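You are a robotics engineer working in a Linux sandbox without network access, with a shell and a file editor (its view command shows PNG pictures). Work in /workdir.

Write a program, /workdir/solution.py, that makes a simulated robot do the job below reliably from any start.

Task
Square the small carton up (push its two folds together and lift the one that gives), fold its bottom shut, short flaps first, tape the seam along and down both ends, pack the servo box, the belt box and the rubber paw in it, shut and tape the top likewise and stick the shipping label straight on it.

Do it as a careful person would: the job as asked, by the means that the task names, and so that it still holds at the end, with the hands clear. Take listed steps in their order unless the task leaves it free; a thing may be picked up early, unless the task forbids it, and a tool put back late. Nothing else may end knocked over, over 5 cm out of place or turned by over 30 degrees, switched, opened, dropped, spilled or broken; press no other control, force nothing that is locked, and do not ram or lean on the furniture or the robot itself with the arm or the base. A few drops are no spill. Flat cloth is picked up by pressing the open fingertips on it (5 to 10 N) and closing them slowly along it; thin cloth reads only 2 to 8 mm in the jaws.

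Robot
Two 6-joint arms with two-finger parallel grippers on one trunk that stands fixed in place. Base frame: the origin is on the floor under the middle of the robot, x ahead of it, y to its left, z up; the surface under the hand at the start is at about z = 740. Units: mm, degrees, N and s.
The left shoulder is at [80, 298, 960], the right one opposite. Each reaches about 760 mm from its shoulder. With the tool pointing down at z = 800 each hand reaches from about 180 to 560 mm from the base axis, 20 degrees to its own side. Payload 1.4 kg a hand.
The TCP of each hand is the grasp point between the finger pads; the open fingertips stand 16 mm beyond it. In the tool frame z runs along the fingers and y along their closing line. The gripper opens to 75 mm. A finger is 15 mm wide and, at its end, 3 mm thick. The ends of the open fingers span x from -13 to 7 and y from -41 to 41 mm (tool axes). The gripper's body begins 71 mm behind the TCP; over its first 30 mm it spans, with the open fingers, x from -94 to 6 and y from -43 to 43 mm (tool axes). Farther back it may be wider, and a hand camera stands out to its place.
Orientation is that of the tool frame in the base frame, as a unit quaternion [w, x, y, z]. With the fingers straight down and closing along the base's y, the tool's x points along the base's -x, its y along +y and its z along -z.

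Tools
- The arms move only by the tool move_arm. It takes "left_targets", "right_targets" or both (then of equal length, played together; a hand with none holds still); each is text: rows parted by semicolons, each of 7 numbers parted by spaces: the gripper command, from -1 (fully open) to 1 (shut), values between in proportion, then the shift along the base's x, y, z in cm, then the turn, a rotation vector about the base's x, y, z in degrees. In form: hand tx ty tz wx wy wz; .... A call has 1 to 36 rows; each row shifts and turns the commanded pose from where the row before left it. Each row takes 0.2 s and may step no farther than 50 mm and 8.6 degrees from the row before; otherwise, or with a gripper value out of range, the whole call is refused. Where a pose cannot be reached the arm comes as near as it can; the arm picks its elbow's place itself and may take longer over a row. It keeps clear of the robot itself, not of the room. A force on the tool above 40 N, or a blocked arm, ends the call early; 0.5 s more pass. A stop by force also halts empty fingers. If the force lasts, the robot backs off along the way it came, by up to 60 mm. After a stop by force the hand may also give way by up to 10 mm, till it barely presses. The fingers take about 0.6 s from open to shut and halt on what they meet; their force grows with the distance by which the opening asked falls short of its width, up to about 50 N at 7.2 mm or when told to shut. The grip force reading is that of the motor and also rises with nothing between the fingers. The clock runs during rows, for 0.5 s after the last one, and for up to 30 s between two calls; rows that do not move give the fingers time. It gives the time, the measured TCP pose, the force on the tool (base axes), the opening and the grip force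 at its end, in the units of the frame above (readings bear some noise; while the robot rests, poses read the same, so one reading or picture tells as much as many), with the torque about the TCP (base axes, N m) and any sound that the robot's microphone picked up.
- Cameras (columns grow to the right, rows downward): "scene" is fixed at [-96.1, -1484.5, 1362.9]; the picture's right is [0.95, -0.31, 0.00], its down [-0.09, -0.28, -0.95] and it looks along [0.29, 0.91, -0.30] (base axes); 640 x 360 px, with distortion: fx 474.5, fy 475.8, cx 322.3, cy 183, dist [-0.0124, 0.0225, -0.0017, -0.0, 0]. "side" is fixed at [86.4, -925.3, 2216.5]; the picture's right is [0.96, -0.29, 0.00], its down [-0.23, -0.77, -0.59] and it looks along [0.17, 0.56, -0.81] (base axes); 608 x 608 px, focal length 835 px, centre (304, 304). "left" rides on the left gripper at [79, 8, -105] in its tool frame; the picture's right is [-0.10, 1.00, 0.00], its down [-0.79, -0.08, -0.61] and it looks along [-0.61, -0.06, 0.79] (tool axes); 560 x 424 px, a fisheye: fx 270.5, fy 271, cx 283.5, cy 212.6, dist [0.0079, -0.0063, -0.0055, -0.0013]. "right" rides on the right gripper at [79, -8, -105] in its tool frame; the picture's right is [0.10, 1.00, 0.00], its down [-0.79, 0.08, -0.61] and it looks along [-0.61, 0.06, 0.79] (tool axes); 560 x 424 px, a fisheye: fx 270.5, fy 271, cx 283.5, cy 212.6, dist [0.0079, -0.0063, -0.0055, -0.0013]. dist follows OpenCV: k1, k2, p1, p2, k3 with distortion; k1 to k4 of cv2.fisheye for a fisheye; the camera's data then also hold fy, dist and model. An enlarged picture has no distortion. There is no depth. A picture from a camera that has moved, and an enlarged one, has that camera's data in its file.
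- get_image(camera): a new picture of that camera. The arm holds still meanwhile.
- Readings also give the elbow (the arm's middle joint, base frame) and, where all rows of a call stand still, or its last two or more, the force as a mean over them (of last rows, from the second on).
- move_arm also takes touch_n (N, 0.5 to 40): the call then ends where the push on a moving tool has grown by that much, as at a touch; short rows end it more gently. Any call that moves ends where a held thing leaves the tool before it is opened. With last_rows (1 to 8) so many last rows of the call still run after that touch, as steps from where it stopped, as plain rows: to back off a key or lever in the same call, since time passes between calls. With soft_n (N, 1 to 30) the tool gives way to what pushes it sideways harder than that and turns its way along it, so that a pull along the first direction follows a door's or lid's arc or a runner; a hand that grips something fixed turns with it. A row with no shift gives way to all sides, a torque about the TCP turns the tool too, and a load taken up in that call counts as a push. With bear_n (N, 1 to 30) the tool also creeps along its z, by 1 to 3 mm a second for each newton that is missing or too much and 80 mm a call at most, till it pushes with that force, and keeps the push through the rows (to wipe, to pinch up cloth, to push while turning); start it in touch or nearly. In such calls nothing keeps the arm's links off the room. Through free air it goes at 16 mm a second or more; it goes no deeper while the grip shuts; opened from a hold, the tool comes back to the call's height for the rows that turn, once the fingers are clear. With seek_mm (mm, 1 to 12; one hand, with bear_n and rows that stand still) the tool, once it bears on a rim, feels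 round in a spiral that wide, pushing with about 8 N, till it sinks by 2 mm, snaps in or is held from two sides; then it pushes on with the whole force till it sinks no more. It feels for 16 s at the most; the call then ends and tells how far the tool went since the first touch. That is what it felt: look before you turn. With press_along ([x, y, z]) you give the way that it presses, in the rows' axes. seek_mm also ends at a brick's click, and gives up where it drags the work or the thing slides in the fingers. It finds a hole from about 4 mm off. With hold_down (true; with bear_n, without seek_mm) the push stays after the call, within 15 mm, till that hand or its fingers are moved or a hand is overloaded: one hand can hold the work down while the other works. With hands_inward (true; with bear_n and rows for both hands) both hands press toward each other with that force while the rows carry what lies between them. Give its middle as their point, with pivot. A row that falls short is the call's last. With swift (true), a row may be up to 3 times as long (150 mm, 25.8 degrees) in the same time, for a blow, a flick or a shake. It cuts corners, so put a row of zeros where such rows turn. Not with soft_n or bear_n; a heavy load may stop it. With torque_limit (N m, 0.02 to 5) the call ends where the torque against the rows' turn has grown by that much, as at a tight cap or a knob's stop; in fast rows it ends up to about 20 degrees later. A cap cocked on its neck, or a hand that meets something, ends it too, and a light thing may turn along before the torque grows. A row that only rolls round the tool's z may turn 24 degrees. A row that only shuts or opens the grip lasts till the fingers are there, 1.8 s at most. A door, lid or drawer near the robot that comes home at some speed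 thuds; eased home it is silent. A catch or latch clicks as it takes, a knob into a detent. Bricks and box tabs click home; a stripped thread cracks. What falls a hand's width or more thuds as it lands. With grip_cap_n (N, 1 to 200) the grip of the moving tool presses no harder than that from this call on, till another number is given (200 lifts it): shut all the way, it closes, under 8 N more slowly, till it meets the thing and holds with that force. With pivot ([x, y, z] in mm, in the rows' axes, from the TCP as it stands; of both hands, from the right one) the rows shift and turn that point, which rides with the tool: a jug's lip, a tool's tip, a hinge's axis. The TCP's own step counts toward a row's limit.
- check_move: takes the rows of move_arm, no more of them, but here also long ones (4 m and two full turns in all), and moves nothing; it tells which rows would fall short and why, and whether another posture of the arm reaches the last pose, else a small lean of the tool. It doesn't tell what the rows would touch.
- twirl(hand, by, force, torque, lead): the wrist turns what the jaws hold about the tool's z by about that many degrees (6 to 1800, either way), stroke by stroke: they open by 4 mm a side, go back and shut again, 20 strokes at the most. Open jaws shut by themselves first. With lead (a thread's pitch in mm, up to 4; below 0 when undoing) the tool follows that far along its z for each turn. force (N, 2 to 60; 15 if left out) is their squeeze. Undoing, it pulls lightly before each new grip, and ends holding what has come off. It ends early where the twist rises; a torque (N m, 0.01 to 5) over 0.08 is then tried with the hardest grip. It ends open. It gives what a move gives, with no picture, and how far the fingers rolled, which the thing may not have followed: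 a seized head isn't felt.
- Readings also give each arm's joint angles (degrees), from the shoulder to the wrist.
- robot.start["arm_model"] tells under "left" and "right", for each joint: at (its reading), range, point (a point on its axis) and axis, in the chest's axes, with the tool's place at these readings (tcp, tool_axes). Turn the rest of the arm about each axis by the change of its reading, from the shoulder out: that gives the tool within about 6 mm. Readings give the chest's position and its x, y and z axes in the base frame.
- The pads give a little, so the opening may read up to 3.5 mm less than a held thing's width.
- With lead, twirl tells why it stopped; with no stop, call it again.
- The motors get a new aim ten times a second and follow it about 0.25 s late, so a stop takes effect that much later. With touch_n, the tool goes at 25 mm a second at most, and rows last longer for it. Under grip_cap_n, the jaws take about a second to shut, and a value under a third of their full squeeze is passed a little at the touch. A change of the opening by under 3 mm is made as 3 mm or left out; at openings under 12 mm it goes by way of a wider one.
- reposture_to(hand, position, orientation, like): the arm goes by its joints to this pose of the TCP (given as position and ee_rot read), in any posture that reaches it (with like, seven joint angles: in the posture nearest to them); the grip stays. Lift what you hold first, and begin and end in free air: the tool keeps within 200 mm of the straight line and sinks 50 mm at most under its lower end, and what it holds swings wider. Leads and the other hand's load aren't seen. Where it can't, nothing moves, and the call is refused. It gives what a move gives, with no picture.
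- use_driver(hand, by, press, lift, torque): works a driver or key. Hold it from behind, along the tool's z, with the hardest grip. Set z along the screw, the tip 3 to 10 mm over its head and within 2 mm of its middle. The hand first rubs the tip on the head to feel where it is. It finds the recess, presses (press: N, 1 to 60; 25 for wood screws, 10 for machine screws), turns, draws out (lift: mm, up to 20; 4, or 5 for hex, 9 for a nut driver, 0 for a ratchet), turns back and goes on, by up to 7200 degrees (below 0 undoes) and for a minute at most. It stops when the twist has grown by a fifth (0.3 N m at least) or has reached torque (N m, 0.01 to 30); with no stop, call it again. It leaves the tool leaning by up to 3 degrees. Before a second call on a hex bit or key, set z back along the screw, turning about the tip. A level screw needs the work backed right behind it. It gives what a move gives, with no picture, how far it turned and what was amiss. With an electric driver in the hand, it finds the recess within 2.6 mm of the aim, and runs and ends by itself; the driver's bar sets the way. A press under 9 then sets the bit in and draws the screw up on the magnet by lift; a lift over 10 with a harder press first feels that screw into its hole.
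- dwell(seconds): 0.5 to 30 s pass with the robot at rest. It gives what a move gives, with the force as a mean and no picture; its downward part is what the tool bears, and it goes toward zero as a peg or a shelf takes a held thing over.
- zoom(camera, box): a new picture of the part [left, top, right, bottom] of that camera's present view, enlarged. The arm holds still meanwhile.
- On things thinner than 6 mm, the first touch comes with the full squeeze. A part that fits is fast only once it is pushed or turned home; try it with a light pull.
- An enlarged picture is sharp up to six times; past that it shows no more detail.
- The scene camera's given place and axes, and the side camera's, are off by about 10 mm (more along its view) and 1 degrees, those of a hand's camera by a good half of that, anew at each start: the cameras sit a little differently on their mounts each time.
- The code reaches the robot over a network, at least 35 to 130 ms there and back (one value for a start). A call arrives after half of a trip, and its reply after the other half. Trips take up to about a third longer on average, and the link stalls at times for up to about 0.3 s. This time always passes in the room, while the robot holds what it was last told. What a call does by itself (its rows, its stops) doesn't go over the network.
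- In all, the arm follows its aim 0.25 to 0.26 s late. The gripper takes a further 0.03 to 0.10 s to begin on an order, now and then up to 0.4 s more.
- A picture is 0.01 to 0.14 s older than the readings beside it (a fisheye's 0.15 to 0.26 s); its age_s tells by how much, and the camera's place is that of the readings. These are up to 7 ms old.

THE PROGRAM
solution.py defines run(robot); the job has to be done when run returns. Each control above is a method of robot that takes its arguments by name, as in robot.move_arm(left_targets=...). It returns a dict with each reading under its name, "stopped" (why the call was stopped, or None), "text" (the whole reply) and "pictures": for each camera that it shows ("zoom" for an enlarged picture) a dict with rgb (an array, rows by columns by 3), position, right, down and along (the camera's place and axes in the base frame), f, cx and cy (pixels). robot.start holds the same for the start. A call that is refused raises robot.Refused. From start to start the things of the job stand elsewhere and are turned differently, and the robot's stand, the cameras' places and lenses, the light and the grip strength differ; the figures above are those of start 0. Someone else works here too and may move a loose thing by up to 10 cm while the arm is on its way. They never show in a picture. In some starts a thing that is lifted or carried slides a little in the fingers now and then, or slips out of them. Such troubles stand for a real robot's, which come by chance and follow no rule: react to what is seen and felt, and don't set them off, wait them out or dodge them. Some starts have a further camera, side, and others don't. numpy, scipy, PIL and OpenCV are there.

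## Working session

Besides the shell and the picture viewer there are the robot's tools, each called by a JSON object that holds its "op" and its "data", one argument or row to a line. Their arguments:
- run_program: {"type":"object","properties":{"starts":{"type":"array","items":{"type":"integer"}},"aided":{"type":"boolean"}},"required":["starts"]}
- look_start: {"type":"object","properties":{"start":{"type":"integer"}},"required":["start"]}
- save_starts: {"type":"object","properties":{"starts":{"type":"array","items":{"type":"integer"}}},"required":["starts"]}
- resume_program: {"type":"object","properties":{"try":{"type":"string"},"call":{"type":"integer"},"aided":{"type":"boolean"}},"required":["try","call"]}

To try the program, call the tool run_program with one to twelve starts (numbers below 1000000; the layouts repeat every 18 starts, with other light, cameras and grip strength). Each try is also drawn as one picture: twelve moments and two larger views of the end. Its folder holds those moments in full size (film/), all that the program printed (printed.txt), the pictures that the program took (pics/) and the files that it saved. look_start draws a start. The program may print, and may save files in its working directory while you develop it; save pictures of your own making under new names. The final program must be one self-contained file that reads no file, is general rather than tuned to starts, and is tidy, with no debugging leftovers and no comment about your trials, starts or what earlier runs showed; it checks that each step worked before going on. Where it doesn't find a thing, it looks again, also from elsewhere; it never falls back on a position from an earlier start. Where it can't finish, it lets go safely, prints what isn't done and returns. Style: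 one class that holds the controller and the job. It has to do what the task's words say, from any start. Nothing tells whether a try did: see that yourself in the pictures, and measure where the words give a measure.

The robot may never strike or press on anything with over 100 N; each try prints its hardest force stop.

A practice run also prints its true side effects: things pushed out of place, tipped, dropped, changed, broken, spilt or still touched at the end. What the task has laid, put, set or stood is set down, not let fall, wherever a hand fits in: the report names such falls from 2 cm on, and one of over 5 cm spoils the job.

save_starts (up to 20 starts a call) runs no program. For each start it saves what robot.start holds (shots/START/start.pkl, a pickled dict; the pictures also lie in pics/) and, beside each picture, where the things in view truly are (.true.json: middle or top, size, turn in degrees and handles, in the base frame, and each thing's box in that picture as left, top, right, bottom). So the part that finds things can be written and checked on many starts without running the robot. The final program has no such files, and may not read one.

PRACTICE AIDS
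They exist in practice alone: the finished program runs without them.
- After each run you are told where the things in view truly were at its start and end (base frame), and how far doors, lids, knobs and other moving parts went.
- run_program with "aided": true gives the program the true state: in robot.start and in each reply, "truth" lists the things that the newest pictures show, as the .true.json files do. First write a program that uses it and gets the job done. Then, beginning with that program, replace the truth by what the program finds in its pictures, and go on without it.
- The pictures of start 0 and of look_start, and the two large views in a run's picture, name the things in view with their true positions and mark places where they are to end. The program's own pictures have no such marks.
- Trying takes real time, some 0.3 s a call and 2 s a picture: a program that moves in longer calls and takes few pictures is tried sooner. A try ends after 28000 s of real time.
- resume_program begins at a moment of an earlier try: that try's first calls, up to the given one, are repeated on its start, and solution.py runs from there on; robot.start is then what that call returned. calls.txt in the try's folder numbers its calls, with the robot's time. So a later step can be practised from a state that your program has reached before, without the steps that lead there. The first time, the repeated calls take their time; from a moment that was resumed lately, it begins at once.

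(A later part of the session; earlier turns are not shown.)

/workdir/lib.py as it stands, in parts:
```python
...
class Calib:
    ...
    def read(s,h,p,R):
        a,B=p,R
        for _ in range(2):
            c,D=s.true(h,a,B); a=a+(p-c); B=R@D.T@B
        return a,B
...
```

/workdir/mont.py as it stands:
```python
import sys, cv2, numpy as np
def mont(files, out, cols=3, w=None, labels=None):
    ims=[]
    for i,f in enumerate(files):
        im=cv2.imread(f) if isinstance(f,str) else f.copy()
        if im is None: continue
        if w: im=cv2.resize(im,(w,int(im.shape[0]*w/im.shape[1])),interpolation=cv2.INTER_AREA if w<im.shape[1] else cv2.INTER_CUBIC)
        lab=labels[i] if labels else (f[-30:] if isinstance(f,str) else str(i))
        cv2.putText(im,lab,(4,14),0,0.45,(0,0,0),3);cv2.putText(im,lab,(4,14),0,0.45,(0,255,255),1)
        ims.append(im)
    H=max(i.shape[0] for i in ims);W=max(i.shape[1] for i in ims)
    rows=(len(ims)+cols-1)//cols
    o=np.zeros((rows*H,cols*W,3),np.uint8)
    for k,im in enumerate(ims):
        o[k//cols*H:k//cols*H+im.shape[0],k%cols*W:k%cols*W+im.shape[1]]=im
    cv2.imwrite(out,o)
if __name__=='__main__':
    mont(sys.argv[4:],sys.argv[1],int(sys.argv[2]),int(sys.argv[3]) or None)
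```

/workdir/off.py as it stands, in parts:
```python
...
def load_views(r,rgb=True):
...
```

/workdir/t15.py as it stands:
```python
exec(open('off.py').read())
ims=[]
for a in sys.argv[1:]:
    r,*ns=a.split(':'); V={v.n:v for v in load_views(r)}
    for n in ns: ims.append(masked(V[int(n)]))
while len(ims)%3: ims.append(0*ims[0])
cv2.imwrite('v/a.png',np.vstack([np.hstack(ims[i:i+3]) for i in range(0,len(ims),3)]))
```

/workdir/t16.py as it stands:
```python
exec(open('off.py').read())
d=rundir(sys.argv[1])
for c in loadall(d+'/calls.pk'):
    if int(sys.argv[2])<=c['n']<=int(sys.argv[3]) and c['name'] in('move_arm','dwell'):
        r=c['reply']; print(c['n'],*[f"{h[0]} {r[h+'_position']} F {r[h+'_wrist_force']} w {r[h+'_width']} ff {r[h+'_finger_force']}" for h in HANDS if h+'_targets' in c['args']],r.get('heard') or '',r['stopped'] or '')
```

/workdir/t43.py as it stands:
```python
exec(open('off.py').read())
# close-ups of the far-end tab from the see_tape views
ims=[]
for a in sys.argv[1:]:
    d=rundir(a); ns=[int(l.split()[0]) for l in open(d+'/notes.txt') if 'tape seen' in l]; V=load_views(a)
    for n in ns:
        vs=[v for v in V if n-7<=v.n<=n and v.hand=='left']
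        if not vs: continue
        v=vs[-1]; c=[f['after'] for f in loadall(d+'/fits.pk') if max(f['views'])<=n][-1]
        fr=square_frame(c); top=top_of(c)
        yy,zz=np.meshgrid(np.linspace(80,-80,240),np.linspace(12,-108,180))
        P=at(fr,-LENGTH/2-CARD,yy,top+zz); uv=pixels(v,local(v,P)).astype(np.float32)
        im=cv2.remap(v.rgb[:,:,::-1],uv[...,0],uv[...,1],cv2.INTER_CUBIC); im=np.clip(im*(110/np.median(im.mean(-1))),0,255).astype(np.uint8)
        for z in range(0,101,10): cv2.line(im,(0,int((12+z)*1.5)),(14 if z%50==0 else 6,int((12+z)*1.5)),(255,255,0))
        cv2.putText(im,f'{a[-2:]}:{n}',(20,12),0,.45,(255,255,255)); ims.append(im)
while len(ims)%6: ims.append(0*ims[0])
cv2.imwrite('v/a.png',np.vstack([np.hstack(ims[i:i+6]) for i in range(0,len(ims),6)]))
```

View /workdir/v/a.png

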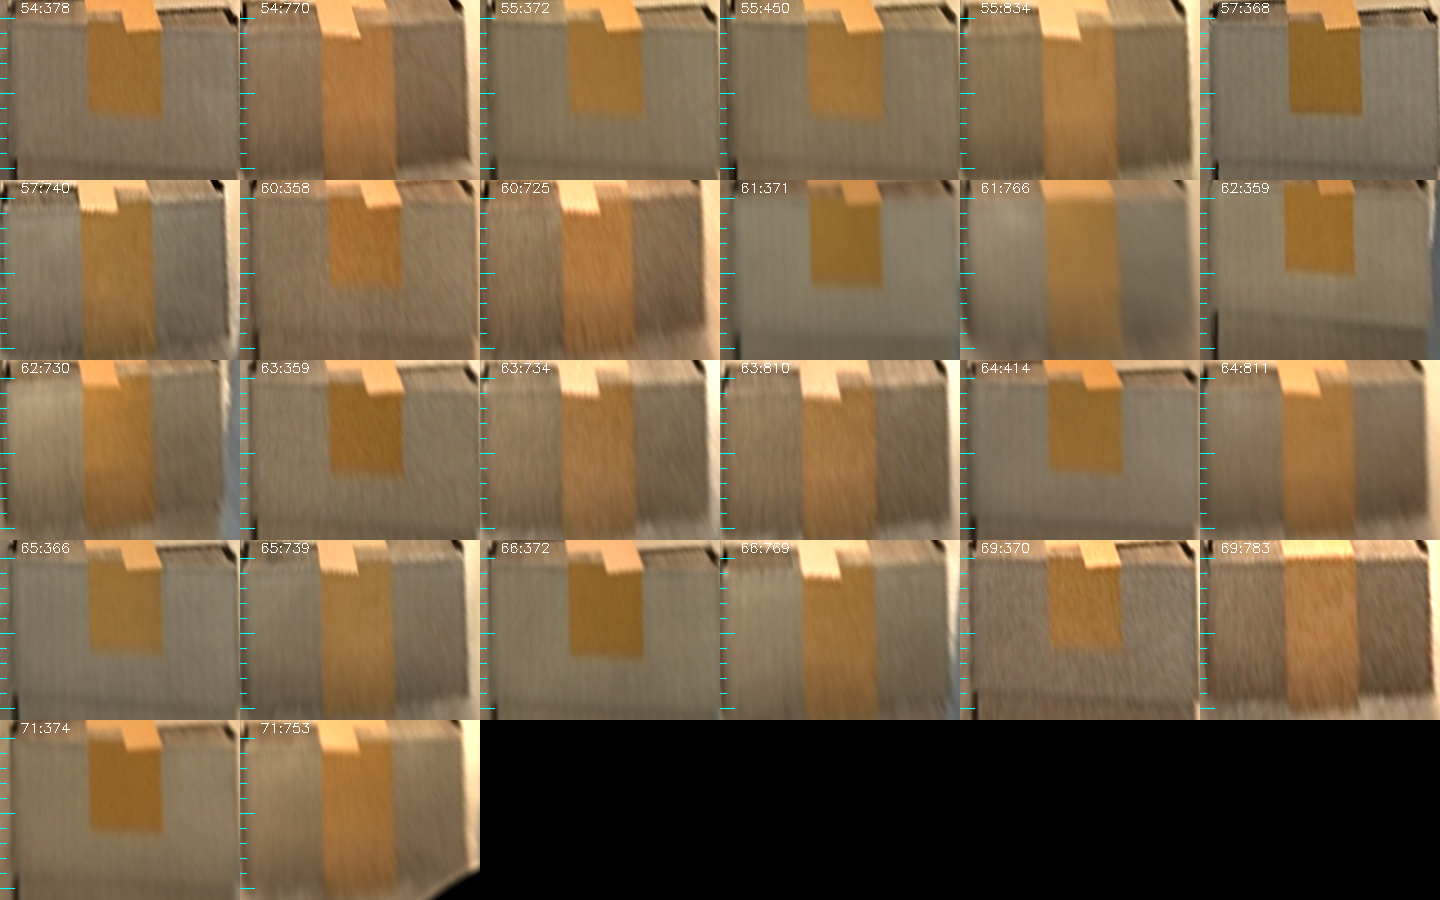

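```bash
cd /workdir && sed -e "s/v.hand=='left'/v.hand=='right'/" -e 's/at(fr,-LENGTH\/2-CARD,yy/at(fr,LENGTH\/2+CARD,-yy/' t43.py > t44.py && python3 t44.py $(ls -d runs/083_* | cut -d/ -f2) 2>&1 | tail -3; ls v | head -50; ls *.png 2>/dev/null | head
```

```text
a.png
b.png
b1.txt
b2.txt
bench.pk
mask_left.png
mask_right.png
```

View /workdir/v/a.png

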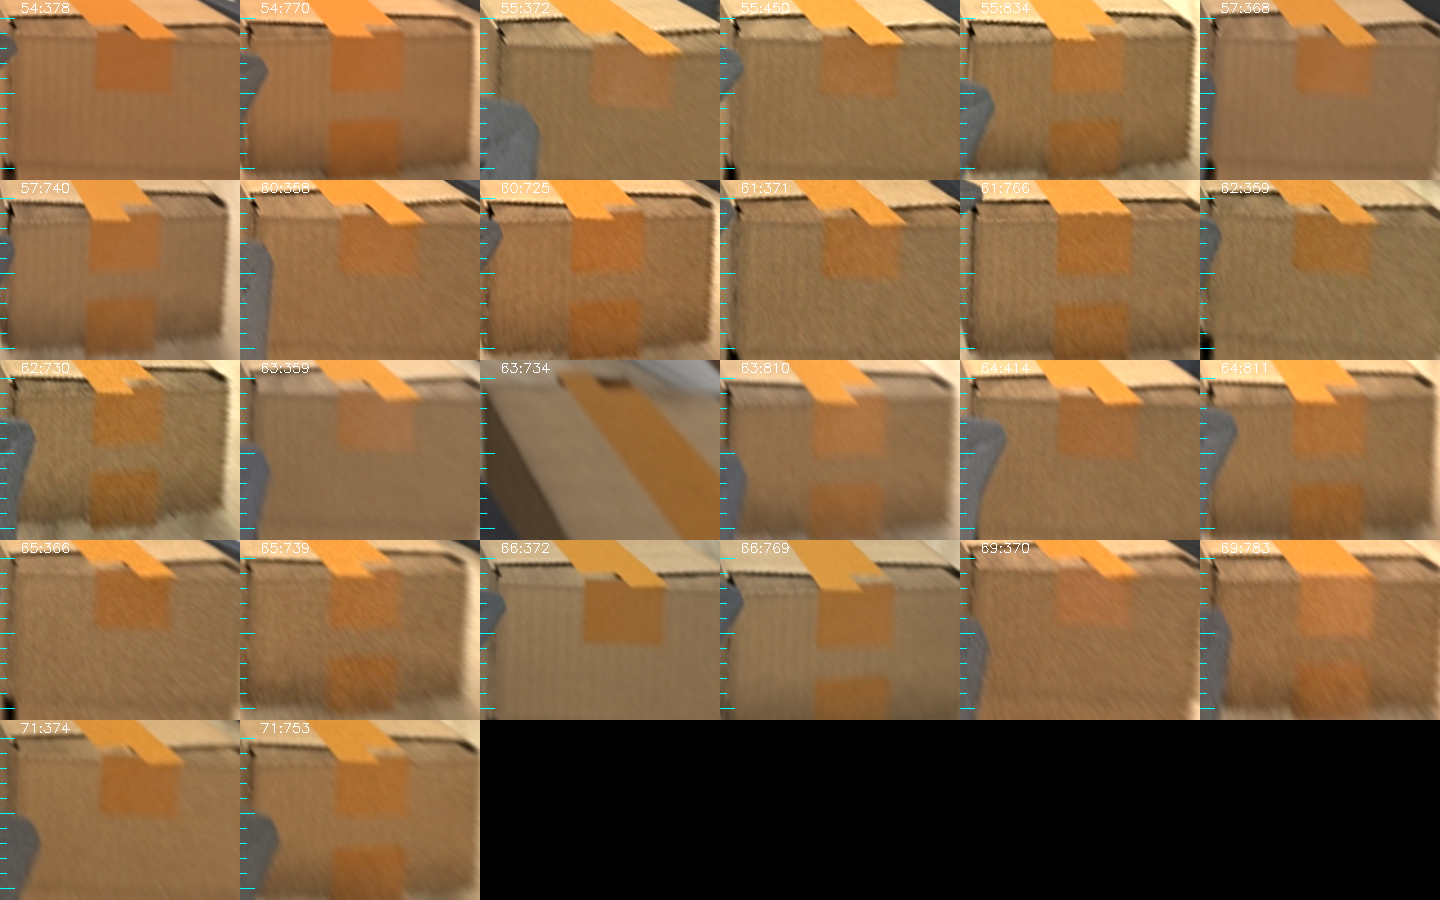

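```bash
cd /workdir && cat > t45.py <<'E'
exec(open('off.py').read())
V={v.n:v for v in load_views('083_start55')}
a=V[834].rgb[0:200,320:560,::-1]; b=V[372].rgb[0:200,320:560,::-1]
cv2.imwrite('v/a.png',np.hstack([cv2.resize(x,None,fx=3.5,fy=3.5,interpolation=cv2.INTER_CUBIC) for x in(a,b)]))
E
python3 t45.py; find runs -name '*leaf*' | head
```

```text
(no output)
```

View /workdir/v/a.png

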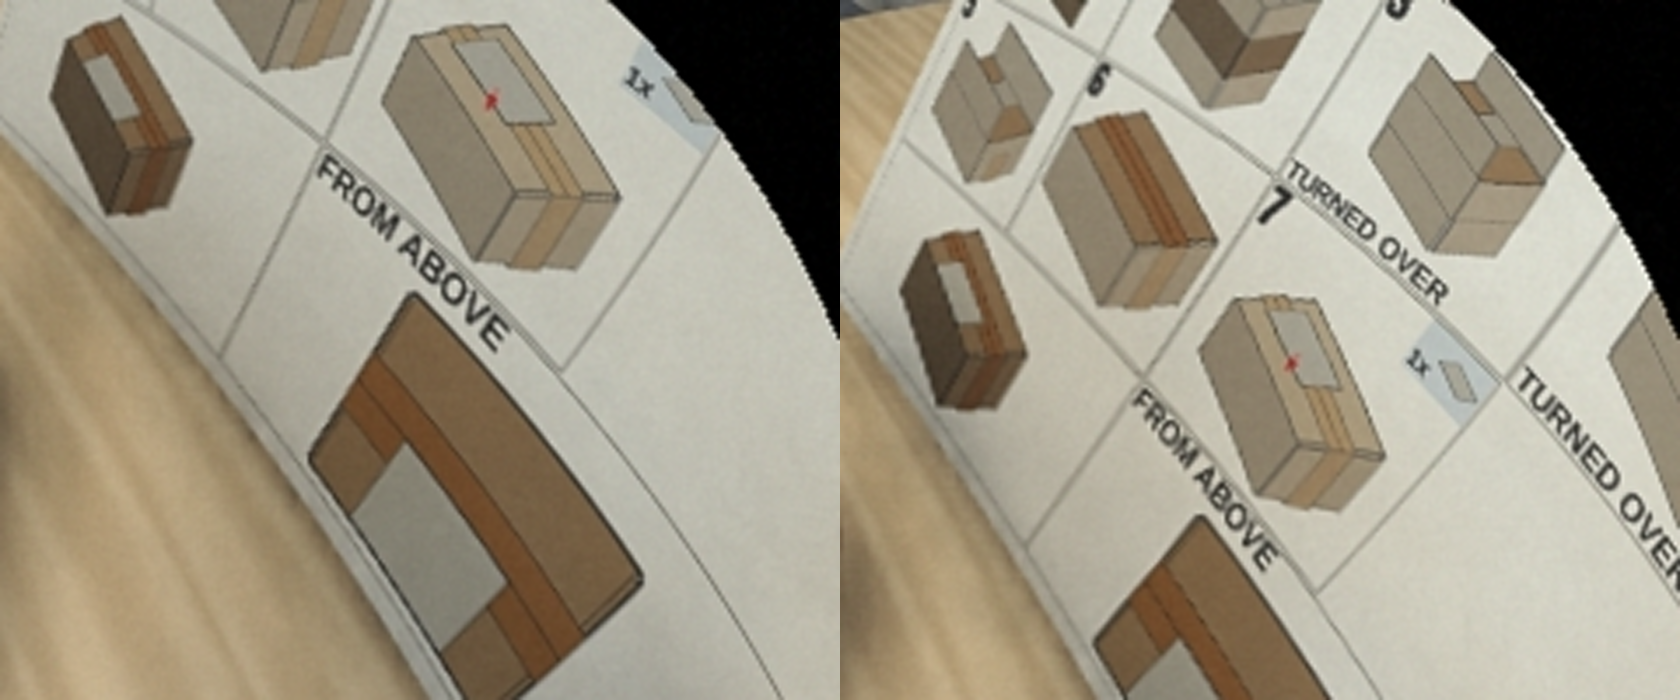

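```bash
cd /workdir && grep -n "GUN\|gun" src/c_shapes.py | head -30; sed -n '/^def gun_shape/,/^def /p' src/c_shapes.py | head -40; grep -n "GUN_SPHERES =" -A6 src/c_shapes.py; grep -n "BERTHS" -B8 -A4 src/c_shapes.py | cut -c1-170
```

```text
158:GUN = blocks((HANDLE, (126, 22, 34), False), (HUB, (73, 73, 52), True), (HUB, (106, 106, 48), True),
160:GUN_RED = ((HANDLE - 10 * X, (120, 12, 12), False), (HUB + 24 * Z, (60, 60, 4), True))    # the hub shows on one side only
161:GUN_PROFILE = grid(0, (-60, 64), (0, 58))
162:GUN_SPHERES = np.array([[-135, -15, 29, 24], [-100, -15, 29, 24], [-20, -15, 29, 30], [37, 11, 29, 60],
166:def gun_frame(x, y, yaw, roll):
167:    """The gun's frame where it rests on the table, rolled about its length from the side on which it belongs."""
169:    return Pose(vec(x, y, TABLE - (GUN_PROFILE @ R[2]).min()) - HUB[2] * R[:, 2] * (X + Y), R)
172:def gun_gap(one, other):
173:    """By how many millimetres and degrees two places of the gun differ."""
178:    """The shape of the gun's solids, rolled so far, as a function of its x, y and yaw."""
179:    frame = gun_frame(0, 0, 0, roll)
183:def gun_grip(x, lean, camera_side):
184:    """The gun's pose in tool axes when its handle is gripped at x from above, leaning toward the roller."""
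189:TAPE_GRIP = gun_grip(-42, 15, X)
190:CARRY_GRIPS = [gun_grip(-58, lean, side) for lean, side in ((30, -X), (10, -X), (15, X), (-10, X), (-25, X))]
162:GUN_SPHERES = np.array([[-135, -15, 29, 24], [-100, -15, 29, 24], [-20, -15, 29, 30], [37, 11, 29, 60],
163-                        [95, -25, 29, 36], [140, -42, 29, 30]], float)
164-
165-
166-def gun_frame(x, y, yaw, roll):
167-    """The gun's frame where it rests on the table, rolled about its length from the side on which it belongs."""
168-    R = spin(Z, yaw) @ spin(X, roll)
275-
276-DOME = np.vstack([radius * heading(np.arange(0, 360, 20)) + z * Z for radius, z in ((21, 2), (22, 11), (17, 24), (8, 31))])
277-SERVO = Thing('servo box', rosiness, np.arange(0.2, 1, 0.1), (62, 44, 32), block_corners)
278-BELT = Thing('belt box', blueness, np.arange(0.1, 0.9, 0.08), (90, 40, 26), block_corners)
279-PAW = Thing('rubber paw', blackness, np.arange(-5, -2.6, 0.12), (44, 44, 33), lambda *size: DOME)
280-LABEL = Thing('label', whiteness, np.arange(4.2, 5.6, 0.08), (114, 76, 0), block_corners)
281-LABEL_SHEET = blocks((ZERO, (*LABEL.size[:2], 0.3), False))
282-# The short flaps sweep the carton's ends as they are folded, so all goes in its middle, with the paw on the servo box.
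283:BERTHS = {'servo box': Berth(vec(0, -22, 5), 0, -4, -4), 'belt box': Berth(vec(2, 33, 8), 18, -10, 16),
284-          'rubber paw': Berth(vec(0, -22, 36), 0, -4, -7)}
285-COMPASS = heading(np.arange(0, 360, 15))
286-
287-
```

```bash
cd /workdir && sed -n 156,162p src/c_shapes.py; python3 t16.py 083_start57 693 724 | cut -c1-150; ls *.py | tr '\n' ' '
```

```text
GUN = blocks((HANDLE, (126, 22, 34), False), (HUB, (73, 73, 52), True), (HUB, (106, 106, 48), True),
             (ROLLER, (24, 24, 50), True), ((7, -4.5, 1.5), (100, 53, 3), False))
GUN_RED = ((HANDLE - 10 * X, (120, 12, 12), False), (HUB + 24 * Z, (60, 60, 4), True))    # the hub shows on one side only
GUN_PROFILE = grid(0, (-60, 64), (0, 58))
GUN_SPHERES = np.array([[-135, -15, 29, 24], [-100, -15, 29, 24], [-20, -15, 29, 30], [37, 11, 29, 60],
693 r [575.0, -158.6, 1028.3] F [0.5, -0.7, -6.0] w 22.0 ff 55.2  
694 r [571.4, -155.8, 1046.9] F [-0.3, -0.2, -5.4] w 22.0 ff 55.0  
695 r [551.6, -142.5, 1046.2] F [3.9, -1.1, -2.5] w 22.0 ff 54.7  
696 r [547.6, -142.0, 1039.2] F [2.3, 0.1, 5.1] w 22.0 ff 55.3 rip 
697 r [532.4, -132.4, 1040.5] F [3.2, -1.5, 4.5] w 22.0 ff 55.3 rip 
698 l [382.7, -37.9, 870.2] F [-0.7, -1.1, -1.7] w 29.5 ff 0.0  
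699 l [408.6, 18.7, 884.2] F [-0.9, -0.1, 0.3] w 0.0 ff 41.9  
700 l [411.1, 17.4, 873.3] F [-1.6, 0.4, 1.0] w 0.0 ff 42.6  
701 l [405.2, 22.6, 854.5] F [-0.1, 1.5, 10.2] w 0.0 ff 42.5  
702 l [404.2, 21.9, 853.1] F [0.1, 2.3, 13.6] w 0.0 ff 42.6  
703 r [477.3, -94.0, 1045.6] F [3.4, -0.3, 5.1] w 22.0 ff 54.7 rip 
704 r [422.2, -57.6, 1040.8] F [3.4, -0.1, 4.4] w 22.0 ff 55.0 rip 
705 r [368.1, -21.2, 1027.7] F [2.0, 0.6, 4.4] w 22.0 ff 55.3 rip 
706 r [311.9, 11.2, 1013.1] F [2.3, -0.5, 3.5] w 22.0 ff 54.5 rip 
707 r [271.5, 40.3, 995.6] F [1.7, -1.3, 4.8] w 22.0 ff 55.0 rip, rip 
708 r [248.8, 50.9, 991.1] F [0.1, -2.6, 3.1] w 22.0 ff 55.0 rip 
709 r [239.0, 57.4, 990.8] F [0.7, -2.2, 5.5] w 22.0 ff 55.1 rip 
710 r [238.6, 62.2, 996.5] F [0.3, -3.3, -4.4] w 22.0 ff 54.8  
711 r [211.9, 80.3, 997.0] F [0.0, -2.0, -4.1] w 22.0 ff 55.0  
712 r [212.1, 78.0, 966.0] F [0.7, 0.8, -1.5] w 22.0 ff 54.8  
713 r [214.6, 74.6, 963.2] F [-0.2, 0.7, -2.4] w 22.0 ff 54.8  
714 r [220.6, 70.9, 961.1] F [-3.6, 2.6, -3.0] w 22.0 ff 55.1  
715 r [220.8, 69.7, 960.8] F [-3.7, 4.1, -4.5] w 22.0 ff 54.8 rip 
716 r [220.8, 67.7, 948.0] F [-5.7, 1.9, -1.0] w 22.0 ff 54.8  
717 r [220.5, 68.2, 927.4] F [-5.1, 2.4, -1.4] w 22.0 ff 55.1 rip, snap, rip 
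718 r [231.1, 63.8, 942.5] F [-2.2, 3.3, -3.7] w 22.0 ff 55.3  
719 r [242.8, 56.3, 954.5] F [-3.0, 1.9, -7.0] w 22.0 ff 55.1  
720 r [253.5, 49.3, 963.4] F [-3.7, 2.0, -6.6] w 22.0 ff 54.9 snap 
721 r [239.0, 56.3, 964.2] F [-0.4, -4.7, -2.3] w 22.0 ff 54.8  
722 l [402.9, 48.4, 931.6] F [-0.5, -0.8, -0.6] w 0.0 ff 42.4  
723 l [360.4, 362.4, 959.9] F [2.7, -0.2, 0.0] w 0.0 ff 42.4  
724 r [232.6, 61.0, 1057.2] F [0.6, 0.3, -6.1] w 22.0 ff 54.7  
c.py dev.py devx.py dry.py dryx.py e.py e1.py e2.py e3.py e4.py e5.py e6.py e7.py e8.py e9.py g1.py g2.py g3.py g4.py g5.py g6.py geo.py lib.py mk.py mont.py off.py s.py solution.py sub.py sub_a.py t1.py t10.py t11.py t12.py t13.py t14.py t15.py t16.py t17.py t18.py t19.py t2.py t20.py t21.py t22.py t23.py t24.py t25.py t26.py t27.py t28.py t29.py t3.py t30.py t31.py t32.py t33.py t34.py t4.py t40.py t41.py t42.py t43.py t44.py t45.py t5.py t6.py t7.py t8.py t9.py top.py txt.py x1.py x2.py x3.py x4.py x5.py x6.py 
```

```bash
cd /workdir && for s in 61 64 69; do echo "#### $s"; awk '/^== 12/,/^== 15/' runs/083_start$s/notes.txt | cut -c1-175; done
```

```text
#### 61
== 12 pack the servo box, the belt box and the rubber paw call 443 t 955.6 cpu 110
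445   spot label True 641 275 815 -28.0 (114, 76, 0) ([657.0, 262.0, 815.0], -120.0, 0)
448   spot servo box False False ([396.0, 315.0, 764.0], -91.0, 0)
450   spot servo box True 382 322 748 -90.0 (62, 44, 32) ([396.0, 315.0, 764.0], -91.0, 0)
454   spot servo box True 384 322 748 -90.0 (62, 44, 32) ([396.0, 315.0, 764.0], -91.0, 0)
469   spot servo box True 385 -16 745 51.0 (62, 44, 32) ([391.0, -23.0, 763.0], 51.0, 6)
473   carton 0.28 guess 387 -55 -133 92 1 2 2 1 fit 383 -51 -131 92 -1 1 3 -2 true 391 -60 -133 93 0 0 1 -1 z 790 3.0s
476   spot belt box True 458 265 748 84.0 (90, 40, 26) ([475.0, 258.0, 761.0], -96.0, 0)
480   spot belt box True 463 266 748 84.0 (90, 40, 26) ([475.0, 258.0, 761.0], -96.0, 0)
495   spot belt box True 410 -77 748 48.0 (90, 40, 26) ([413.0, -85.0, 763.0], 47.0, 3)
499   carton 0.28 guess 383 -51 -131 92 -1 1 3 -2 fit 382 -50 -131 92 1 2 3 -2 true 390 -60 -133 93 0 0 1 -1 z 790 2.5s
502   spot rubber paw True 377 218 748 51.0 (44, 44, 33) ([391.0, 211.0, 764.0], 86.0, 0)
505   spot rubber paw True 379 218 748 -78.0 (44, 44, 33) ([391.0, 211.0, 764.0], 86.0, 0)
519   spot rubber paw True 373 -28 776 -15.0 (44, 44, 33) ([377.0, -35.0, 794.0], 55.0, 6)
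523   carton 0.27 guess 382 -50 -131 92 1 2 3 -2 fit 381 -50 -131 92 1 2 3 -2 true 390 -59 -133 93 -1 0 1 -1 z 790 2.4s
524 s12 wall 87 b 90 93 90 90 t -1 0 -1 1 [448.0, -109.0, 790.0] -133.0 90
== 13 turn the carton to shut its top call 524 t 1124.2 cpu 121
537   carton 0.25 guess 430 -70 -40 92 1 2 3 -2 fit 435 -64 -42 93 -1 2 2 -2 true 440 -72 -43 93 -1 1 1 -1 z 790 2.4s
538 s13 wall 87 b 90 93 90 90 t -1 1 -1 1 [490.0, -14.0, 790.0] -43.0 90
== 14 fold the short flaps of the top call 538 t 1148.2 cpu 123
565   carton 0.25 guess 435 -64 -42 93 48 2 -5 -5 fit 432 -67 -44 93 53 2 -7 -4 true 437 -76 -46 93 51 2 -7 -3 z 790 2.9s
585   carton 0.25 guess 432 -67 -44 93 53 48 -7 -4 fit 426 -66 -46 93 53 50 -7 -4 true 432 -75 -47 93 51 49 -7 -3 z 790 2.5s
615   carton 0.30 guess 426 -66 -46 93 98 98 -7 -4 fit 426 -66 -46 93 94 105 -7 -4 true 432 -75 -47 93 82 102 -7 -3 z 790 2.0s
616 s14 wall 87 b 90 90 90 90 t 82 102 -3 -7 [486.0, -20.0, 790.0] -47.0 90
== 15 fold the long flaps of the top call 616 t 1299.6 cpu 132
#### 64
== 12 pack the servo box, the belt box and the rubber paw call 485 t 1017.6 cpu 68
487   spot label True 523 223 815 -21.0 (114, 76, 0) ([532.0, 200.0, 815.0], -113.0, 0)
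490   spot servo box True 371 219 748 9.0 (62, 44, 32) ([379.0, 203.0, 764.0], -173.0, 0)
494   spot servo box True 369 220 748 9.0 (62, 44, 32) ([379.0, 203.0, 764.0], -173.0, 0)
510   spot servo box True 372 -53 745 48.0 (62, 44, 32) ([369.0, -69.0, 760.0], -135.0, 0)
514   carton 0.29 guess 388 -66 -134 92 -1 1 2 -0 fit 385 -64 -133 92 -0 0 2 -0 true 384 -81 -135 93 0 0 1 0 z 790 3.1s
517   spot belt box False False ([332.0, 118.0, 761.0], -178.0, 0)
519   spot belt box False False ([332.0, 118.0, 761.0], -178.0, 0)
521   spot belt box False False ([332.0, 118.0, 761.0], -178.0, 0)
523   spot belt box True 326 133 748 3.0 (90, 40, 26) ([332.0, 118.0, 761.0], -178.0, 0)
527   spot belt box True 326 132 748 3.0 (90, 40, 26) ([332.0, 118.0, 761.0], -178.0, 0)
530   TROUBLE the belt box is not in the jaws ['attempt', 'put_in', 'take_item']
535   spot belt box False False ([362.0, 185.0, 761.0], -172.0, 0)
537   spot belt box True 350 201 748 9.0 (90, 40, 26) ([362.0, 185.0, 761.0], -172.0, 0)
541   spot belt box True 353 202 748 9.0 (90, 40, 26) ([362.0, 185.0, 761.0], -172.0, 0)
558   spot belt box True 416 -92 748 48.0 (90, 40, 26) ([410.0, -109.0, 766.0], -137.0, 5)
562   carton 0.29 guess 385 -64 -133 92 -0 0 2 -0 fit 385 -64 -133 92 -0 1 2 -0 true 384 -81 -135 93 0 0 1 0 z 790 2.7s
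565   spot rubber paw True 265 207 748 -45.0 (44, 44, 33) ([275.0, 194.0, 764.0], 4.0, 0)
569   spot rubber paw True 267 207 748 63.0 (44, 44, 33) ([275.0, 194.0, 764.0], 4.0, 0)
584   spot rubber paw True 371 -51 776 0.0 (44, 44, 33) ([368.0, -67.0, 792.0], 7.0, 0)
588   carton 0.28 guess 385 -64 -133 92 -0 1 2 -0 fit 385 -63 -133 92 1 1 1 -1 true 384 -81 -135 93 0 0 1 0 z 790 2.3s
589 s12 wall 87 b 91 97 90 90 t 0 0 0 1 [441.0, -133.0, 790.0] -135.0 90
== 13 turn the carton to shut its top call 589 t 1219.3 cpu 80
602   carton 0.28 guess 425 -75 -40 92 1 1 1 -1 fit 431 -75 -42 93 0 1 2 -1 true 430 -93 -44 93 0 1 1 0 z 790 2.7s
603 s13 wall 87 b 91 96 90 90 t 0 1 0 1 [481.0, -35.0, 790.0] -44.0 90
== 14 fold the short flaps of the top call 603 t 1243.6 cpu 82
632   carton 0.31 guess 431 -75 -42 93 48 1 -5 -5 fit 430 -76 -48 93 52 1 -8 -5 true 428 -94 -50 93 50 2 -8 -4 z 790 3.0s
654   carton 0.34 guess 430 -76 -48 93 52 48 -8 -5 fit 428 -75 -49 93 51 48 -8 -5 true 426 -93 -51 93 50 48 -8 -4 z 790 1.4s
678   carton 0.35 guess 428 -75 -49 93 98 98 -8 -5 fit 426 -77 -48 92 100 101 -9 -5 true 424 -94 -51 93 100 98 -8 -4 z 790 1.5s
679 s14 wall 87 b 90 90 90 90 t 100 98 -4 -8 [481.0, -43.0, 790.0] -51.0 90
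== 15 fold the long flaps of the top call 679 t 1394.2 cpu 89
#### 69
== 12 pack the servo box, the belt box and the rubber paw call 439 t 905.1 cpu 84
441   spot label True 578 210 815 20.0 (114, 76, 0) ([586.0, 211.0, 815.0], -72.0, 0)
444   spot servo box False False ([377.0, 294.0, 764.0], -86.0, 0)
446   spot servo box False False ([377.0, 294.0, 764.0], -86.0, 0)
448   spot servo box False False ([377.0, 294.0, 764.0], -86.0, 0)
450   spot servo box False False ([377.0, 294.0, 764.0], -86.0, 0)
452   spot servo box False False ([377.0, 294.0, 764.0], -86.0, 0)
Traceback (most recent call last):
  File "solution.py", line 2110, in go
    try: return step()
                ~~~~^^
  File "solution.py", line 1923, in pack_all
    self.pack(self.to_pack[0])
    ~~~~~~~~~^^^^^^^^^^^^^^^^^
  File "solution.py", line 1917, in pack
    look()
    ~~~~^^
  File "solution.py", line 1915, in look
    self.see_thing(thing, BOARD, [(390, 250), (430, 360), self.carton[:2], (420, 120), (340, 200)])
    ~~~~~~~~~~~~~~^^^^^^^^^^^^^^^^^^^^^^^^^^^^^^^^^^^^^^^^^^^^^^^^^^^^^^^^^^^^^^^^^^^^^^^^^^^^^^^^^
  File "solution.py", line 1189, in see_thing
    raise RuntimeError(f'the {thing.name} is not to be seen')
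RuntimeError: the servo box is not to be seen

453 s12 wall 87 b 98 98 90 90 t 0 0 0 1 [449.0, -106.0, 790.0] -134.0 90
453   TROUBLE the servo box is not to be seen ['pack', 'look', 'see_thing']
457   gun True 342 -598 23 0 ([346.0, -598.0, 769.0], 23.0, 0)
461   carton 0.25 guess 385 -55 -134 92 0 1 2 1 fit 385 -58 -134 92 -0 1 2 0 true 391 -55 -134 93 0 0 1 0 z 790 2.6s
== 12 pack the servo box, the belt box and the rubber paw call 461 t 947.9 cpu 89
463   spot label True 578 209 815 17.0 (114, 76, 0) ([586.0, 211.0, 815.0], -72.0, 0)
466   spot servo box False False ([377.0, 294.0, 764.0], -86.0, 0)
468   spot servo box True 370 291 748 -84.0 (62, 44, 32) ([377.0, 294.0, 764.0], -86.0, 0)
473   spot servo box True 371 293 748 -87.0 (62, 44, 32) ([377.0, 294.0, 764.0], -86.0, 0)
488   spot servo box False False ([396.0, -13.0, 764.0], 47.0, 8)
490   spot servo box False False ([396.0, -13.0, 764.0], 47.0, 8)
492   spot servo box False False ([396.0, -13.0, 764.0], 47.0, 8)
494   spot servo box False False ([396.0, -13.0, 764.0], 47.0, 8)
496   spot servo box True 388 -17 748 48.0 (62, 44, 32) ([396.0, -13.0, 764.0], 47.0, 8)
500   carton 0.24 guess 385 -58 -134 92 -0 1 2 0 fit 383 -52 -133 93 -0 1 2 -2 true 391 -52 -133 93 0 0 1 -2 z 790 7.1s
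503   spot belt box True 452 242 748 -90.0 (90, 40, 26) ([460.0, 244.0, 761.0], -91.0, 0)
507   spot belt box True 453 239 748 -90.0 (90, 40, 26) ([460.0, 244.0, 761.0], -91.0, 0)
522   spot belt box True 414 -78 748 48.0 (90, 40, 26) ([417.0, -77.0, 763.0], -133.0, 3)
526   carton 0.23 guess 383 -52 -133 93 -0 1 2 -2 fit 383 -50 -133 92 0 0 3 -4 true 391 -52 -133 93 0 0 1 -1 z 790 6.0s
529   spot rubber paw True 373 188 748 78.0 (44, 44, 33) ([381.0, 190.0, 764.0], 91.0, 0)
533   spot rubber paw True 374 187 748 -15.0 (44, 44, 33) ([381.0, 190.0, 764.0], 91.0, 0)
547   spot rubber paw True 375 -29 776 -15.0 (44, 44, 33) ([380.0, -28.0, 793.0], 62.0, 7)
551   carton 0.23 guess 383 -50 -133 92 0 0 3 -4 fit 383 -49 -133 93 -1 1 2 -3 true 391 -50 -133 93 -2 0 1 -1 z 790 5.1s
552 s12 wall 87 b 90 93 90 90 t -2 0 -1 1 [449.0, -100.0, 790.0] -133.0 90
== 13 turn the carton to shut its top call 552 t 1134.2 cpu 111
565   carton 0.24 guess 425 -70 -40 93 -1 1 2 -3 fit 430 -68 -42 93 -1 1 3 -2 true 436 -65 -42 93 -1 0 1 -1 z 790 6.4s
566 s13 wall 87 b 90 93 90 90 t -1 0 -1 1 [485.0, -6.0, 790.0] -42.0 90
== 14 fold the short flaps of the top call 566 t 1161.0 cpu 117
595   carton 0.27 guess 430 -68 -42 93 48 1 -5 -5 fit 428 -69 -47 93 50 2 -7 -4 true 434 -67 -47 93 49 2 -8 -4 z 790 2.3s
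616   carton 0.31 guess 428 -69 -47 93 50 48 -7 -4 fit 425 -69 -48 93 50 48 -7 -4 true 431 -68 -48 93 49 48 -8 -3 z 790 2.9s
646   carton 0.32 guess 425 -69 -48 93 98 98 -7 -4 fit 424 -69 -48 93 91 105 -7 -4 true 431 -68 -48 93 82 103 -8 -3 z 790 2.4s
647 s14 wall 87 b 90 90 90 90 t 82 103 -3 -8 [486.0, -14.0, 790.0] -48.0 90
== 15 fold the long flaps of the top call 647 t 1312.2 cpu 126
```

```bash
cd /workdir && awk '$1>=451 && $1<=468' runs/083_start61/moves.txt | cut -c1-150; python3 t15.py 083_start69:444:446:448:450:466:468:488:490:496; sed -n '/def see_thing/,/def see_label/p' src/e_see.py; sed -n '/^def blobs_like/,/^def [a-z]*_[a-z]*(.*XXXX/p' src/c_shapes.py | head -50; sed -n '/^def rosiness/,/^DOME/p' src/c_shapes.py
```

```text
453 take_item | l at 384 322 863 miss -2 -0 -1 lag -2 -0 -1 0 0 -0 F -0 -0 1 w 64.8 
455 take_item | l at 384 322 814 miss -0 -0 -0 lag -2 -0 -1 0 0 -0 F -2 0 1 w 64.8 
456 take_item | l at 385 323 772 miss -1 -0 0 lag -3 -0 -1 0 0 -0 F 1 0 -0 w 64.8 
458 take_item | l at 377 323 872 miss 7 -1 10 lag -3 -0 -1 0 0 -0 F -1 1 -2 w 44.1 
460 set_down | l at 383 -47 971 miss -0 -3 1 lag -0 -3 1 0 0 0 F -3 3 -2 w 44.1 
461 set_down | l at 383 -50 971 miss -1 -1 1 lag -1 -3 1 0 0 0 F -4 4 -2 w 44.1 
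462 set_down | l at 381 -52 904 miss -0 2 -4 lag -1 -2 -2 0 0 0 F -0 2 -1 w 44.1 
463 set_down | l at 375 -47 847 miss 1 2 3 lag -0 -0 0 0 0 0 F 2 -1 -1 w 44.1 
464 set_down | l at 371 -41 811 miss -0 1 -2 lag -1 0 -1 0 0 0 F -4 3 -0 w 44.1 
465 set_down | l at 371 -42 773 miss -1 2 -4 lag -1 0 -1 0 0 0 F -2 1 2 w 44.1 
467 set_down | l at 382 -49 959 miss 0 -2 13 lag -1 0 -1 0 0 0 F 1 1 -2 w 57.0 
    def see_thing(self, thing, base, places):
        """Look for a thing where it should be, and then at the given places."""
        known = [self.sights[thing.name].p] if thing.name in self.sights else []
        for number, place in enumerate(2 * known + [vec(x, y, base) for x, y in places]):
            if self.spot(self.look('left', place, 150 + 70 * (number % 2), 80, 350), thing, place, 200):
                return
        raise RuntimeError(f'the {thing.name} is not to be seen')

    def see_label(self):
def blobs_like(view, thing, size, base, tint):
    """Rows of x, y, yaw and miss for all blobs, at all levels of its colour, that are about as large as a thing."""
    measure = np.where(view.clear > 0, thing.measure(tint), -np.inf)
    corners, fits = thing.corners(*size) - size[2] / 2 * Z, [(0, 0, 0, 6)]
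    for level in thing.levels:
        mask = cv2.morphologyEx((measure > level).astype(np.uint8), cv2.MORPH_CLOSE, np.ones((3, 3)))
        for contour in cv2.findContours(mask, cv2.RETR_LIST, cv2.CHAIN_APPROX_SIMPLE)[0]:
            rim = on_level(view, cv2.convexHull(contour)[:, 0], base + size[2] / 2)
            if 0.6 < cv2.contourArea(rim[:, :2].astype(np.float32)) / size[0] / size[1] < 2.4:
                fits.append(fit_outline(view, rim, corners))
    return np.array(fits)


def on_map(field, points):
    return sample(field, stack(points[..., 1] - MAP_Y[0], points[..., 0] - MAP_X[0]) / MAP_STEP)


def spread_over(places, points):
    """Points of a thing on the table, for each of many rows of its x, y and yaw."""
    return stack(places[..., :1], places[..., 1:2], TABLE) + points @ np.swapaxes(spin(Z, places[..., 2]), -1, -2)


def distances(mask):
    """For each cell of a map, how far it is to the nearest cell outside the mask."""
    return MAP_STEP * np.maximum(cv2.distanceTransform(mask, cv2.DIST_L2, 5) - 0.5, 0)
def rosiness(tint):
    return tint[..., 1] - tint[..., 2]


def looks_card(tint):
    """These tests tell from -1 to 1 how well a tint, less the table's own, fits a material."""
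    return np.minimum(ramp(warmth(tint), -0.05, 0.15), ramp(rosiness(tint), 0.4, 0.2))


def looks_brown(tint):
    return np.minimum(ramp(warmth(tint), -0.3, -0.12), ramp(np.abs(rosiness(tint)), 0.45, 0.25))


def looks_red(tint):
    return ramp(rosiness(tint), 0.3, 0.7)


def blueness(tint):
    return -tint[..., 2]


def blackness(tint):
    return -tint[..., 0] - 3 * np.maximum(np.abs(rosiness(tint) - 0.05) - 0.15, 0)


def whiteness(tint):
    return tint[..., 0] - np.maximum(warmth(tint) + 0.25, 0)


def edge_maps(view):
    """For eight directions across an edge, how clear such an edge is at each pixel, from 0 to 1."""
    du, dv = (cv2.Sobel(view.tint * np.float32([1, 3, 3]), -1, *order) for order in ((1, 0), (0, 1)))
    uu, uv, vv = dot(du, du), dot(du, dv), dot(dv, dv)
    total = uu + vv + 1e-9
    peak = cv2.dilate(total, np.ones((3, 3))) + 5 * np.median(total[view.clear > 0])
    strength = np.where(view.clear > 0, total / peak, 0)
    return [(strength * ((uu * cosd(a) ** 2 + uv * sind(2 * a) + vv * sind(a) ** 2) / total) ** 3).astype(np.float32)
            for a in np.arange(8) * 22.5]


def blurred_edges(views, blur):
    """Each view's edge maps, blurred and set one below the other. They are kept with the view."""
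    for view in views:
        if 0 not in view.edges:
            view.edges[0] = edge_maps(view)
        if blur not in view.edges:
            view.edges[blur] = np.vstack([cv2.GaussianBlur(edges, (0, 0), blur) for edges in view.edges[0]])
    return [view.edges[blur] for view in views]


def outline(solids):
    """Samples along the edges of one set of solids: their part, and their place and direction in its half axes."""
    samples = []
    for part, (halves, is_round) in enumerate(zip(solids.halves, solids.round)):
        size = 2 * norm(halves.T)
        if is_round:
            angles, ends = grid(np.linspace(0, 360, int(size[0] / 3), endpoint=False), (-1, 1)).T
            samples.append((part, heading(angles) + ends[:, None] * Z, heading(angles + 90)))
            continue
        for axis in np.flatnonzero(size > 8):
            count = int(size[axis] / 14) + 2
            places = grid((2 * np.arange(count) + 1) / count - 1, (-1, 1), (-1, 1))
            samples.append((part, np.roll(places, axis, 1), np.eye(3)[axis] + 0 * places))
    parts, places, directions = zip(*samples)
    return np.repeat(parts, list(map(len, places))), np.vstack(places), np.vstack(directions)


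def spots(solids, parts, places):
    """The points that lie at these places in these parts."""
    weights = np.zeros((len(parts), len(solids.round), 4))
    weights[np.arange(len(parts)), parts] = np.c_[places, np.ones(len(parts))]
    frames = np.concatenate([np.swapaxes(solids.halves, -1, -2), solids.centres[..., None, :]], -2)
    return weights.reshape(len(parts), -1) @ frames.reshape(*frames.shape[:-3], -1, 3)


def unhidden(solids, points, eye):
    """Which points none of the solids hides from the eye."""
    into = np.linalg.inv(solids.halves * np.where(solids.round[:, None], (0.8, 0.8, 1), 1)[:, None])
    start = ((points + 0.5 * unit(eye - points)) - solids.centres[:, None]) @ into.transpose(0, 2, 1)
    along = (eye - points) @ into.transpose(0, 2, 1) + 1e-9
    middle, half = -start / along, np.abs(0.999 / along)
    return ~(np.maximum((middle - half).max(-1), 0) < (middle + half).min(-1)).any(0)


def edge_score(views, maps, shape, about):
    """A function that tells for guesses near `about` how well the shape's edges lie on edges in the views.

    Also returns on how many samples it is based.
    """
    solids = shape(about)
    parts, places, directions = outline(solids)
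    points = spots(solids, parts, places)
    onward = points + unit(np.einsum('nij,nj->ni', solids.halves[parts], directions))
    shown = []
    for view, image in zip(views, maps):
        uv = project(view, points)
        seen = unhidden(solids, points, view.p) & (sample(view.clear, uv) > 0)
        du, dv = (project(view, onward) - uv)[seen].T
        rows = np.round(atand(du, -dv) / 22.5) % 8 * len(view.clear)
        shown.append((view, image, seen, stack(0, rows)))
    count = max(10, sum(seen.sum() for _, _, seen, _ in shown))

    def score(guesses):
        everywhere = spots(shape(guesses), parts, places)
        total = sum(sample(image, np.clip(project(view, everywhere[..., seen, :]), 0, np.flip(view.clear.shape) - 1)
                           + shift).sum(-1) for view, image, seen, shift in shown if seen.any())
        return (total + np.zeros(guesses.shape[:-1])) / count
    return score, count


def colour_score(views, images, shape, about):
    """A function that tells for guesses how well the shape's parts lie on its colour in the views."""
    halves = shape(about).halves
    inner = np.array([[0.7, 0.7, 0.7], [-0.7, -0.7, 0.7], [0.7, -0.7, -0.7], [-0.7, 0.7, -0.7], [0, 0, 0]])
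    parts, places = np.repeat(np.arange(len(halves)), len(inner)), np.tile(inner, (len(halves), 1))

    def score(guesses):
        points = spots(shape(guesses), parts, places)
        return np.mean([sample(image, project(view, points)).mean(-1) for view, image in zip(views, images)], 0)
    return score


def placed(solids, origin, R):
    centres, halves, is_round = solids
    return Solids(origin[..., None, :] + centres @ np.swapaxes(R, -1, -2), R[..., None, :, :] @ halves, np.array(is_round))


def blocks(*parts):
    """Upright solids from rows of middle, size and roundness."""
    return Solids(np.array([part[0] for part in parts], float), np.array([np.diag(part[1]) / 2 for part in parts]),
                  np.array([part[2] for part in parts]))


def standing(solids):
    """The shape of a rigid thing as a function of its x, y, yaw and, if given, its height above the table."""
    return lambda guess: placed(solids, stack(guess[..., 0], guess[..., 1], TABLE + guess[..., 3:].sum(-1)),
                                spin(Z, guess[..., 2]))


GUN = blocks((HANDLE, (126, 22, 34), False), (HUB, (73, 73, 52), True), (HUB, (106, 106, 48), True),
             (ROLLER, (24, 24, 50), True), ((7, -4.5, 1.5), (100, 53, 3), False))
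GUN_RED = ((HANDLE - 10 * X, (120, 12, 12), False), (HUB + 24 * Z, (60, 60, 4), True))    # the hub shows on one side only
GUN_PROFILE = grid(0, (-60, 64), (0, 58))
GUN_SPHERES = np.array([[-135, -15, 29, 24], [-100, -15, 29, 24], [-20, -15, 29, 30], [37, 11, 29, 60],
                        [95, -25, 29, 36], [140, -42, 29, 30]], float)


def gun_frame(x, y, yaw, roll):
    """The gun's frame where it rests on the table, rolled about its length from the side on which it belongs."""
    R = spin(Z, yaw) @ spin(X, roll)
    return Pose(vec(x, y, TABLE - (GUN_PROFILE @ R[2]).min()) - HUB[2] * R[:, 2] * (X + Y), R)


def gun_gap(one, other):
    """By how many millimetres and degrees two places of the gun differ."""
    return norm(np.r_[one[:2] - other[:2], 2 * wrap(one[2:] - other[2:])])


def resting(solids, roll):
    """The shape of the gun's solids, rolled so far, as a function of its x, y and yaw."""
    frame = gun_frame(0, 0, 0, roll)
    return standing(placed(solids, frame.p - TABLE * Z, frame.R))


def gun_grip(x, lean, camera_side):
    """The gun's pose in tool axes when its handle is gripped at x from above, leaning toward the roller."""
    R = axes(mix(-Z, X, lean), camera_side).T
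    return Pose(-R @ vec(x, HANDLE[1], HANDLE[2] - 7), R)


TAPE_GRIP = gun_grip(-42, 15, X)
CARRY_GRIPS = [gun_grip(-58, lean, side) for lean, side in ((30, -X), (10, -X), (15, X), (-10, X), (-25, X))]


FLAT = Carton(0, 0, 0, 2.0, np.zeros(4), True, False)
SHEET_RIM = np.vstack([grid(np.linspace(-185, 185, 19), (-124, 124), 0), grid((-185, 185), np.linspace(-104, 104, 11), 0)])


def carton_shape(carton):
    """The carton's walls, working flaps, other flaps and tapes as a function of x, y, yaw, wall angle and four folds."""
    def shape(guess):
        wall, folds = guess[..., 3], guess[..., 4:]
        across = heading(wall)
        along = X + 0 * across
        runs = np.stack([across, across, along, along], -2)
        outward = np.stack([heading(wall + 90), heading(wall - 90), 0 * along - Y, 0 * along + Y], -2)
        middles = np.stack([-LENGTH * along, LENGTH * along, -WIDTH * across, WIDTH * across], -2) / 2 + CARD / 2 * outward
        spans = vec(WIDTH, WIDTH, LENGTH, LENGTH)[:, None] / 2
        centres, halves = [middles], [stack(runs * spans, outward * CARD / 2, HINGES[:, None] * Z)]
        for end, angles in ((Z, folds), (-Z, 0 * folds + 90 * carton.shut)):
            centres.append(middles + HINGES[:, None] * end + FLAP / 2 * mix(end, -outward, angles))
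            halves.append(stack(runs * (spans - 3), CARD / 2 * mix(outward, end, angles), FLAP / 2 * mix(end, -outward, angles)))
        for end in [Z] * carton.taped + [-Z] * carton.shut:
            centres.append(0 * along[..., None, :] + (HINGES[-1] + CARD / 2 - 21) * end)
            halves.append(stack((LENGTH / 2 + CARD + 1) * along, TAPE / 2 * across, 22 * Z)[..., None, :, :])
        height = CARD + WIDTH / 2 * sind(wall) if carton.lying else middle_height(carton)
        return placed((np.concatenate(centres, -2), np.concatenate(halves, -3), [False] * (9 + len(centres))),
                      stack(guess[..., 0], guess[..., 1], TABLE + height), spin(Z, guess[..., 2]) @ spin(X, 90 * carton.lying))
    return shape


def middle_height(carton):
    """How high the middle of the standing carton's walls is above the table."""
    return HINGES[-1] + (CARD / 2 if carton.shut else FLAP)


def carton_numbers(carton):
    return np.r_[carton[:4], carton.flaps].astype(float)


def leeway(carton):
    """By how much each of the carton's numbers may be off after it has been handled."""
    opened = carton.wall > 5
    return np.r_[12, 12, 5, 1.5 if carton.shut or carton.taped else 5 * opened, np.full(4, 5 * (opened and not carton.taped))]


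def carton_frame(carton):
    return on_table(carton.x, carton.y, carton.yaw)


def carton_box(carton):
    frame, solids = carton_frame(carton), carton_shape(carton)(carton_numbers(carton))
    corners = local(frame, solids.centres[:, None] + grid(*[(-1, 1)] * 3) @ solids.halves.transpose(0, 2, 1)).reshape(-1, 3)
    return Box(at(frame, *(corners.min(0) + corners.max(0)) / 2), frame.R, np.ptp(corners, axis=0) / 2)


def crease(carton, flap):
    """The middle of the crease of a flap, with the x axis pointing into the carton and z out of its open end."""
    solids = carton_shape(carton)(carton_numbers(carton))
    _, outward, end = solids.halves[flap].T
    return Pose(solids.centres[flap] + end, axes(end, -outward))


def square_frame(carton):
    """The frame on the table that best fits a standing carton whose corners are not quite square."""
    return on_table(carton.x, carton.y, carton.yaw + (carton.wall - 90) / 2)


def top_of(carton):
    """How high the shut end of the standing carton is above the table."""
    return middle_height(carton) + HINGES[-1] + CARD


def tape_shown(view, carton, runs):
    """For places along the seam and on down the end walls: 1 where a view shows tape, -1 where it shows none, else 0."""
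    frame, end, run = square_frame(carton), LENGTH / 2 + CARD, runs[:, None]
    points = at(frame, np.clip(run, -end, end), vec(-42, -8, 8, 42), top_of(carton) - np.maximum(np.abs(run) - end, 0))
    normals = np.where(np.abs(run) > end, np.sign(run) * frame.R[:, 0], Z)
    uv = project(view, points)
    in_view = (sample(view.clear, uv) > 0).all(-1) & (dot(unit(view.p - points[:, 1]), normals) > 0.2)
    return in_view * np.sign(warmth(sample(view.tint, uv)) @ vec(-0.5, 0.5, 0.5, -0.5) - 0.12)


def block_corners(length, width, height):
    return grid((-length / 2, length / 2), (-width / 2, width / 2), (0, height))


DOME = np.vstack([radius * heading(np.arange(0, 360, 20)) + z * Z for radius, z in ((21, 2), (22, 11), (17, 24), (8, 31))])
```

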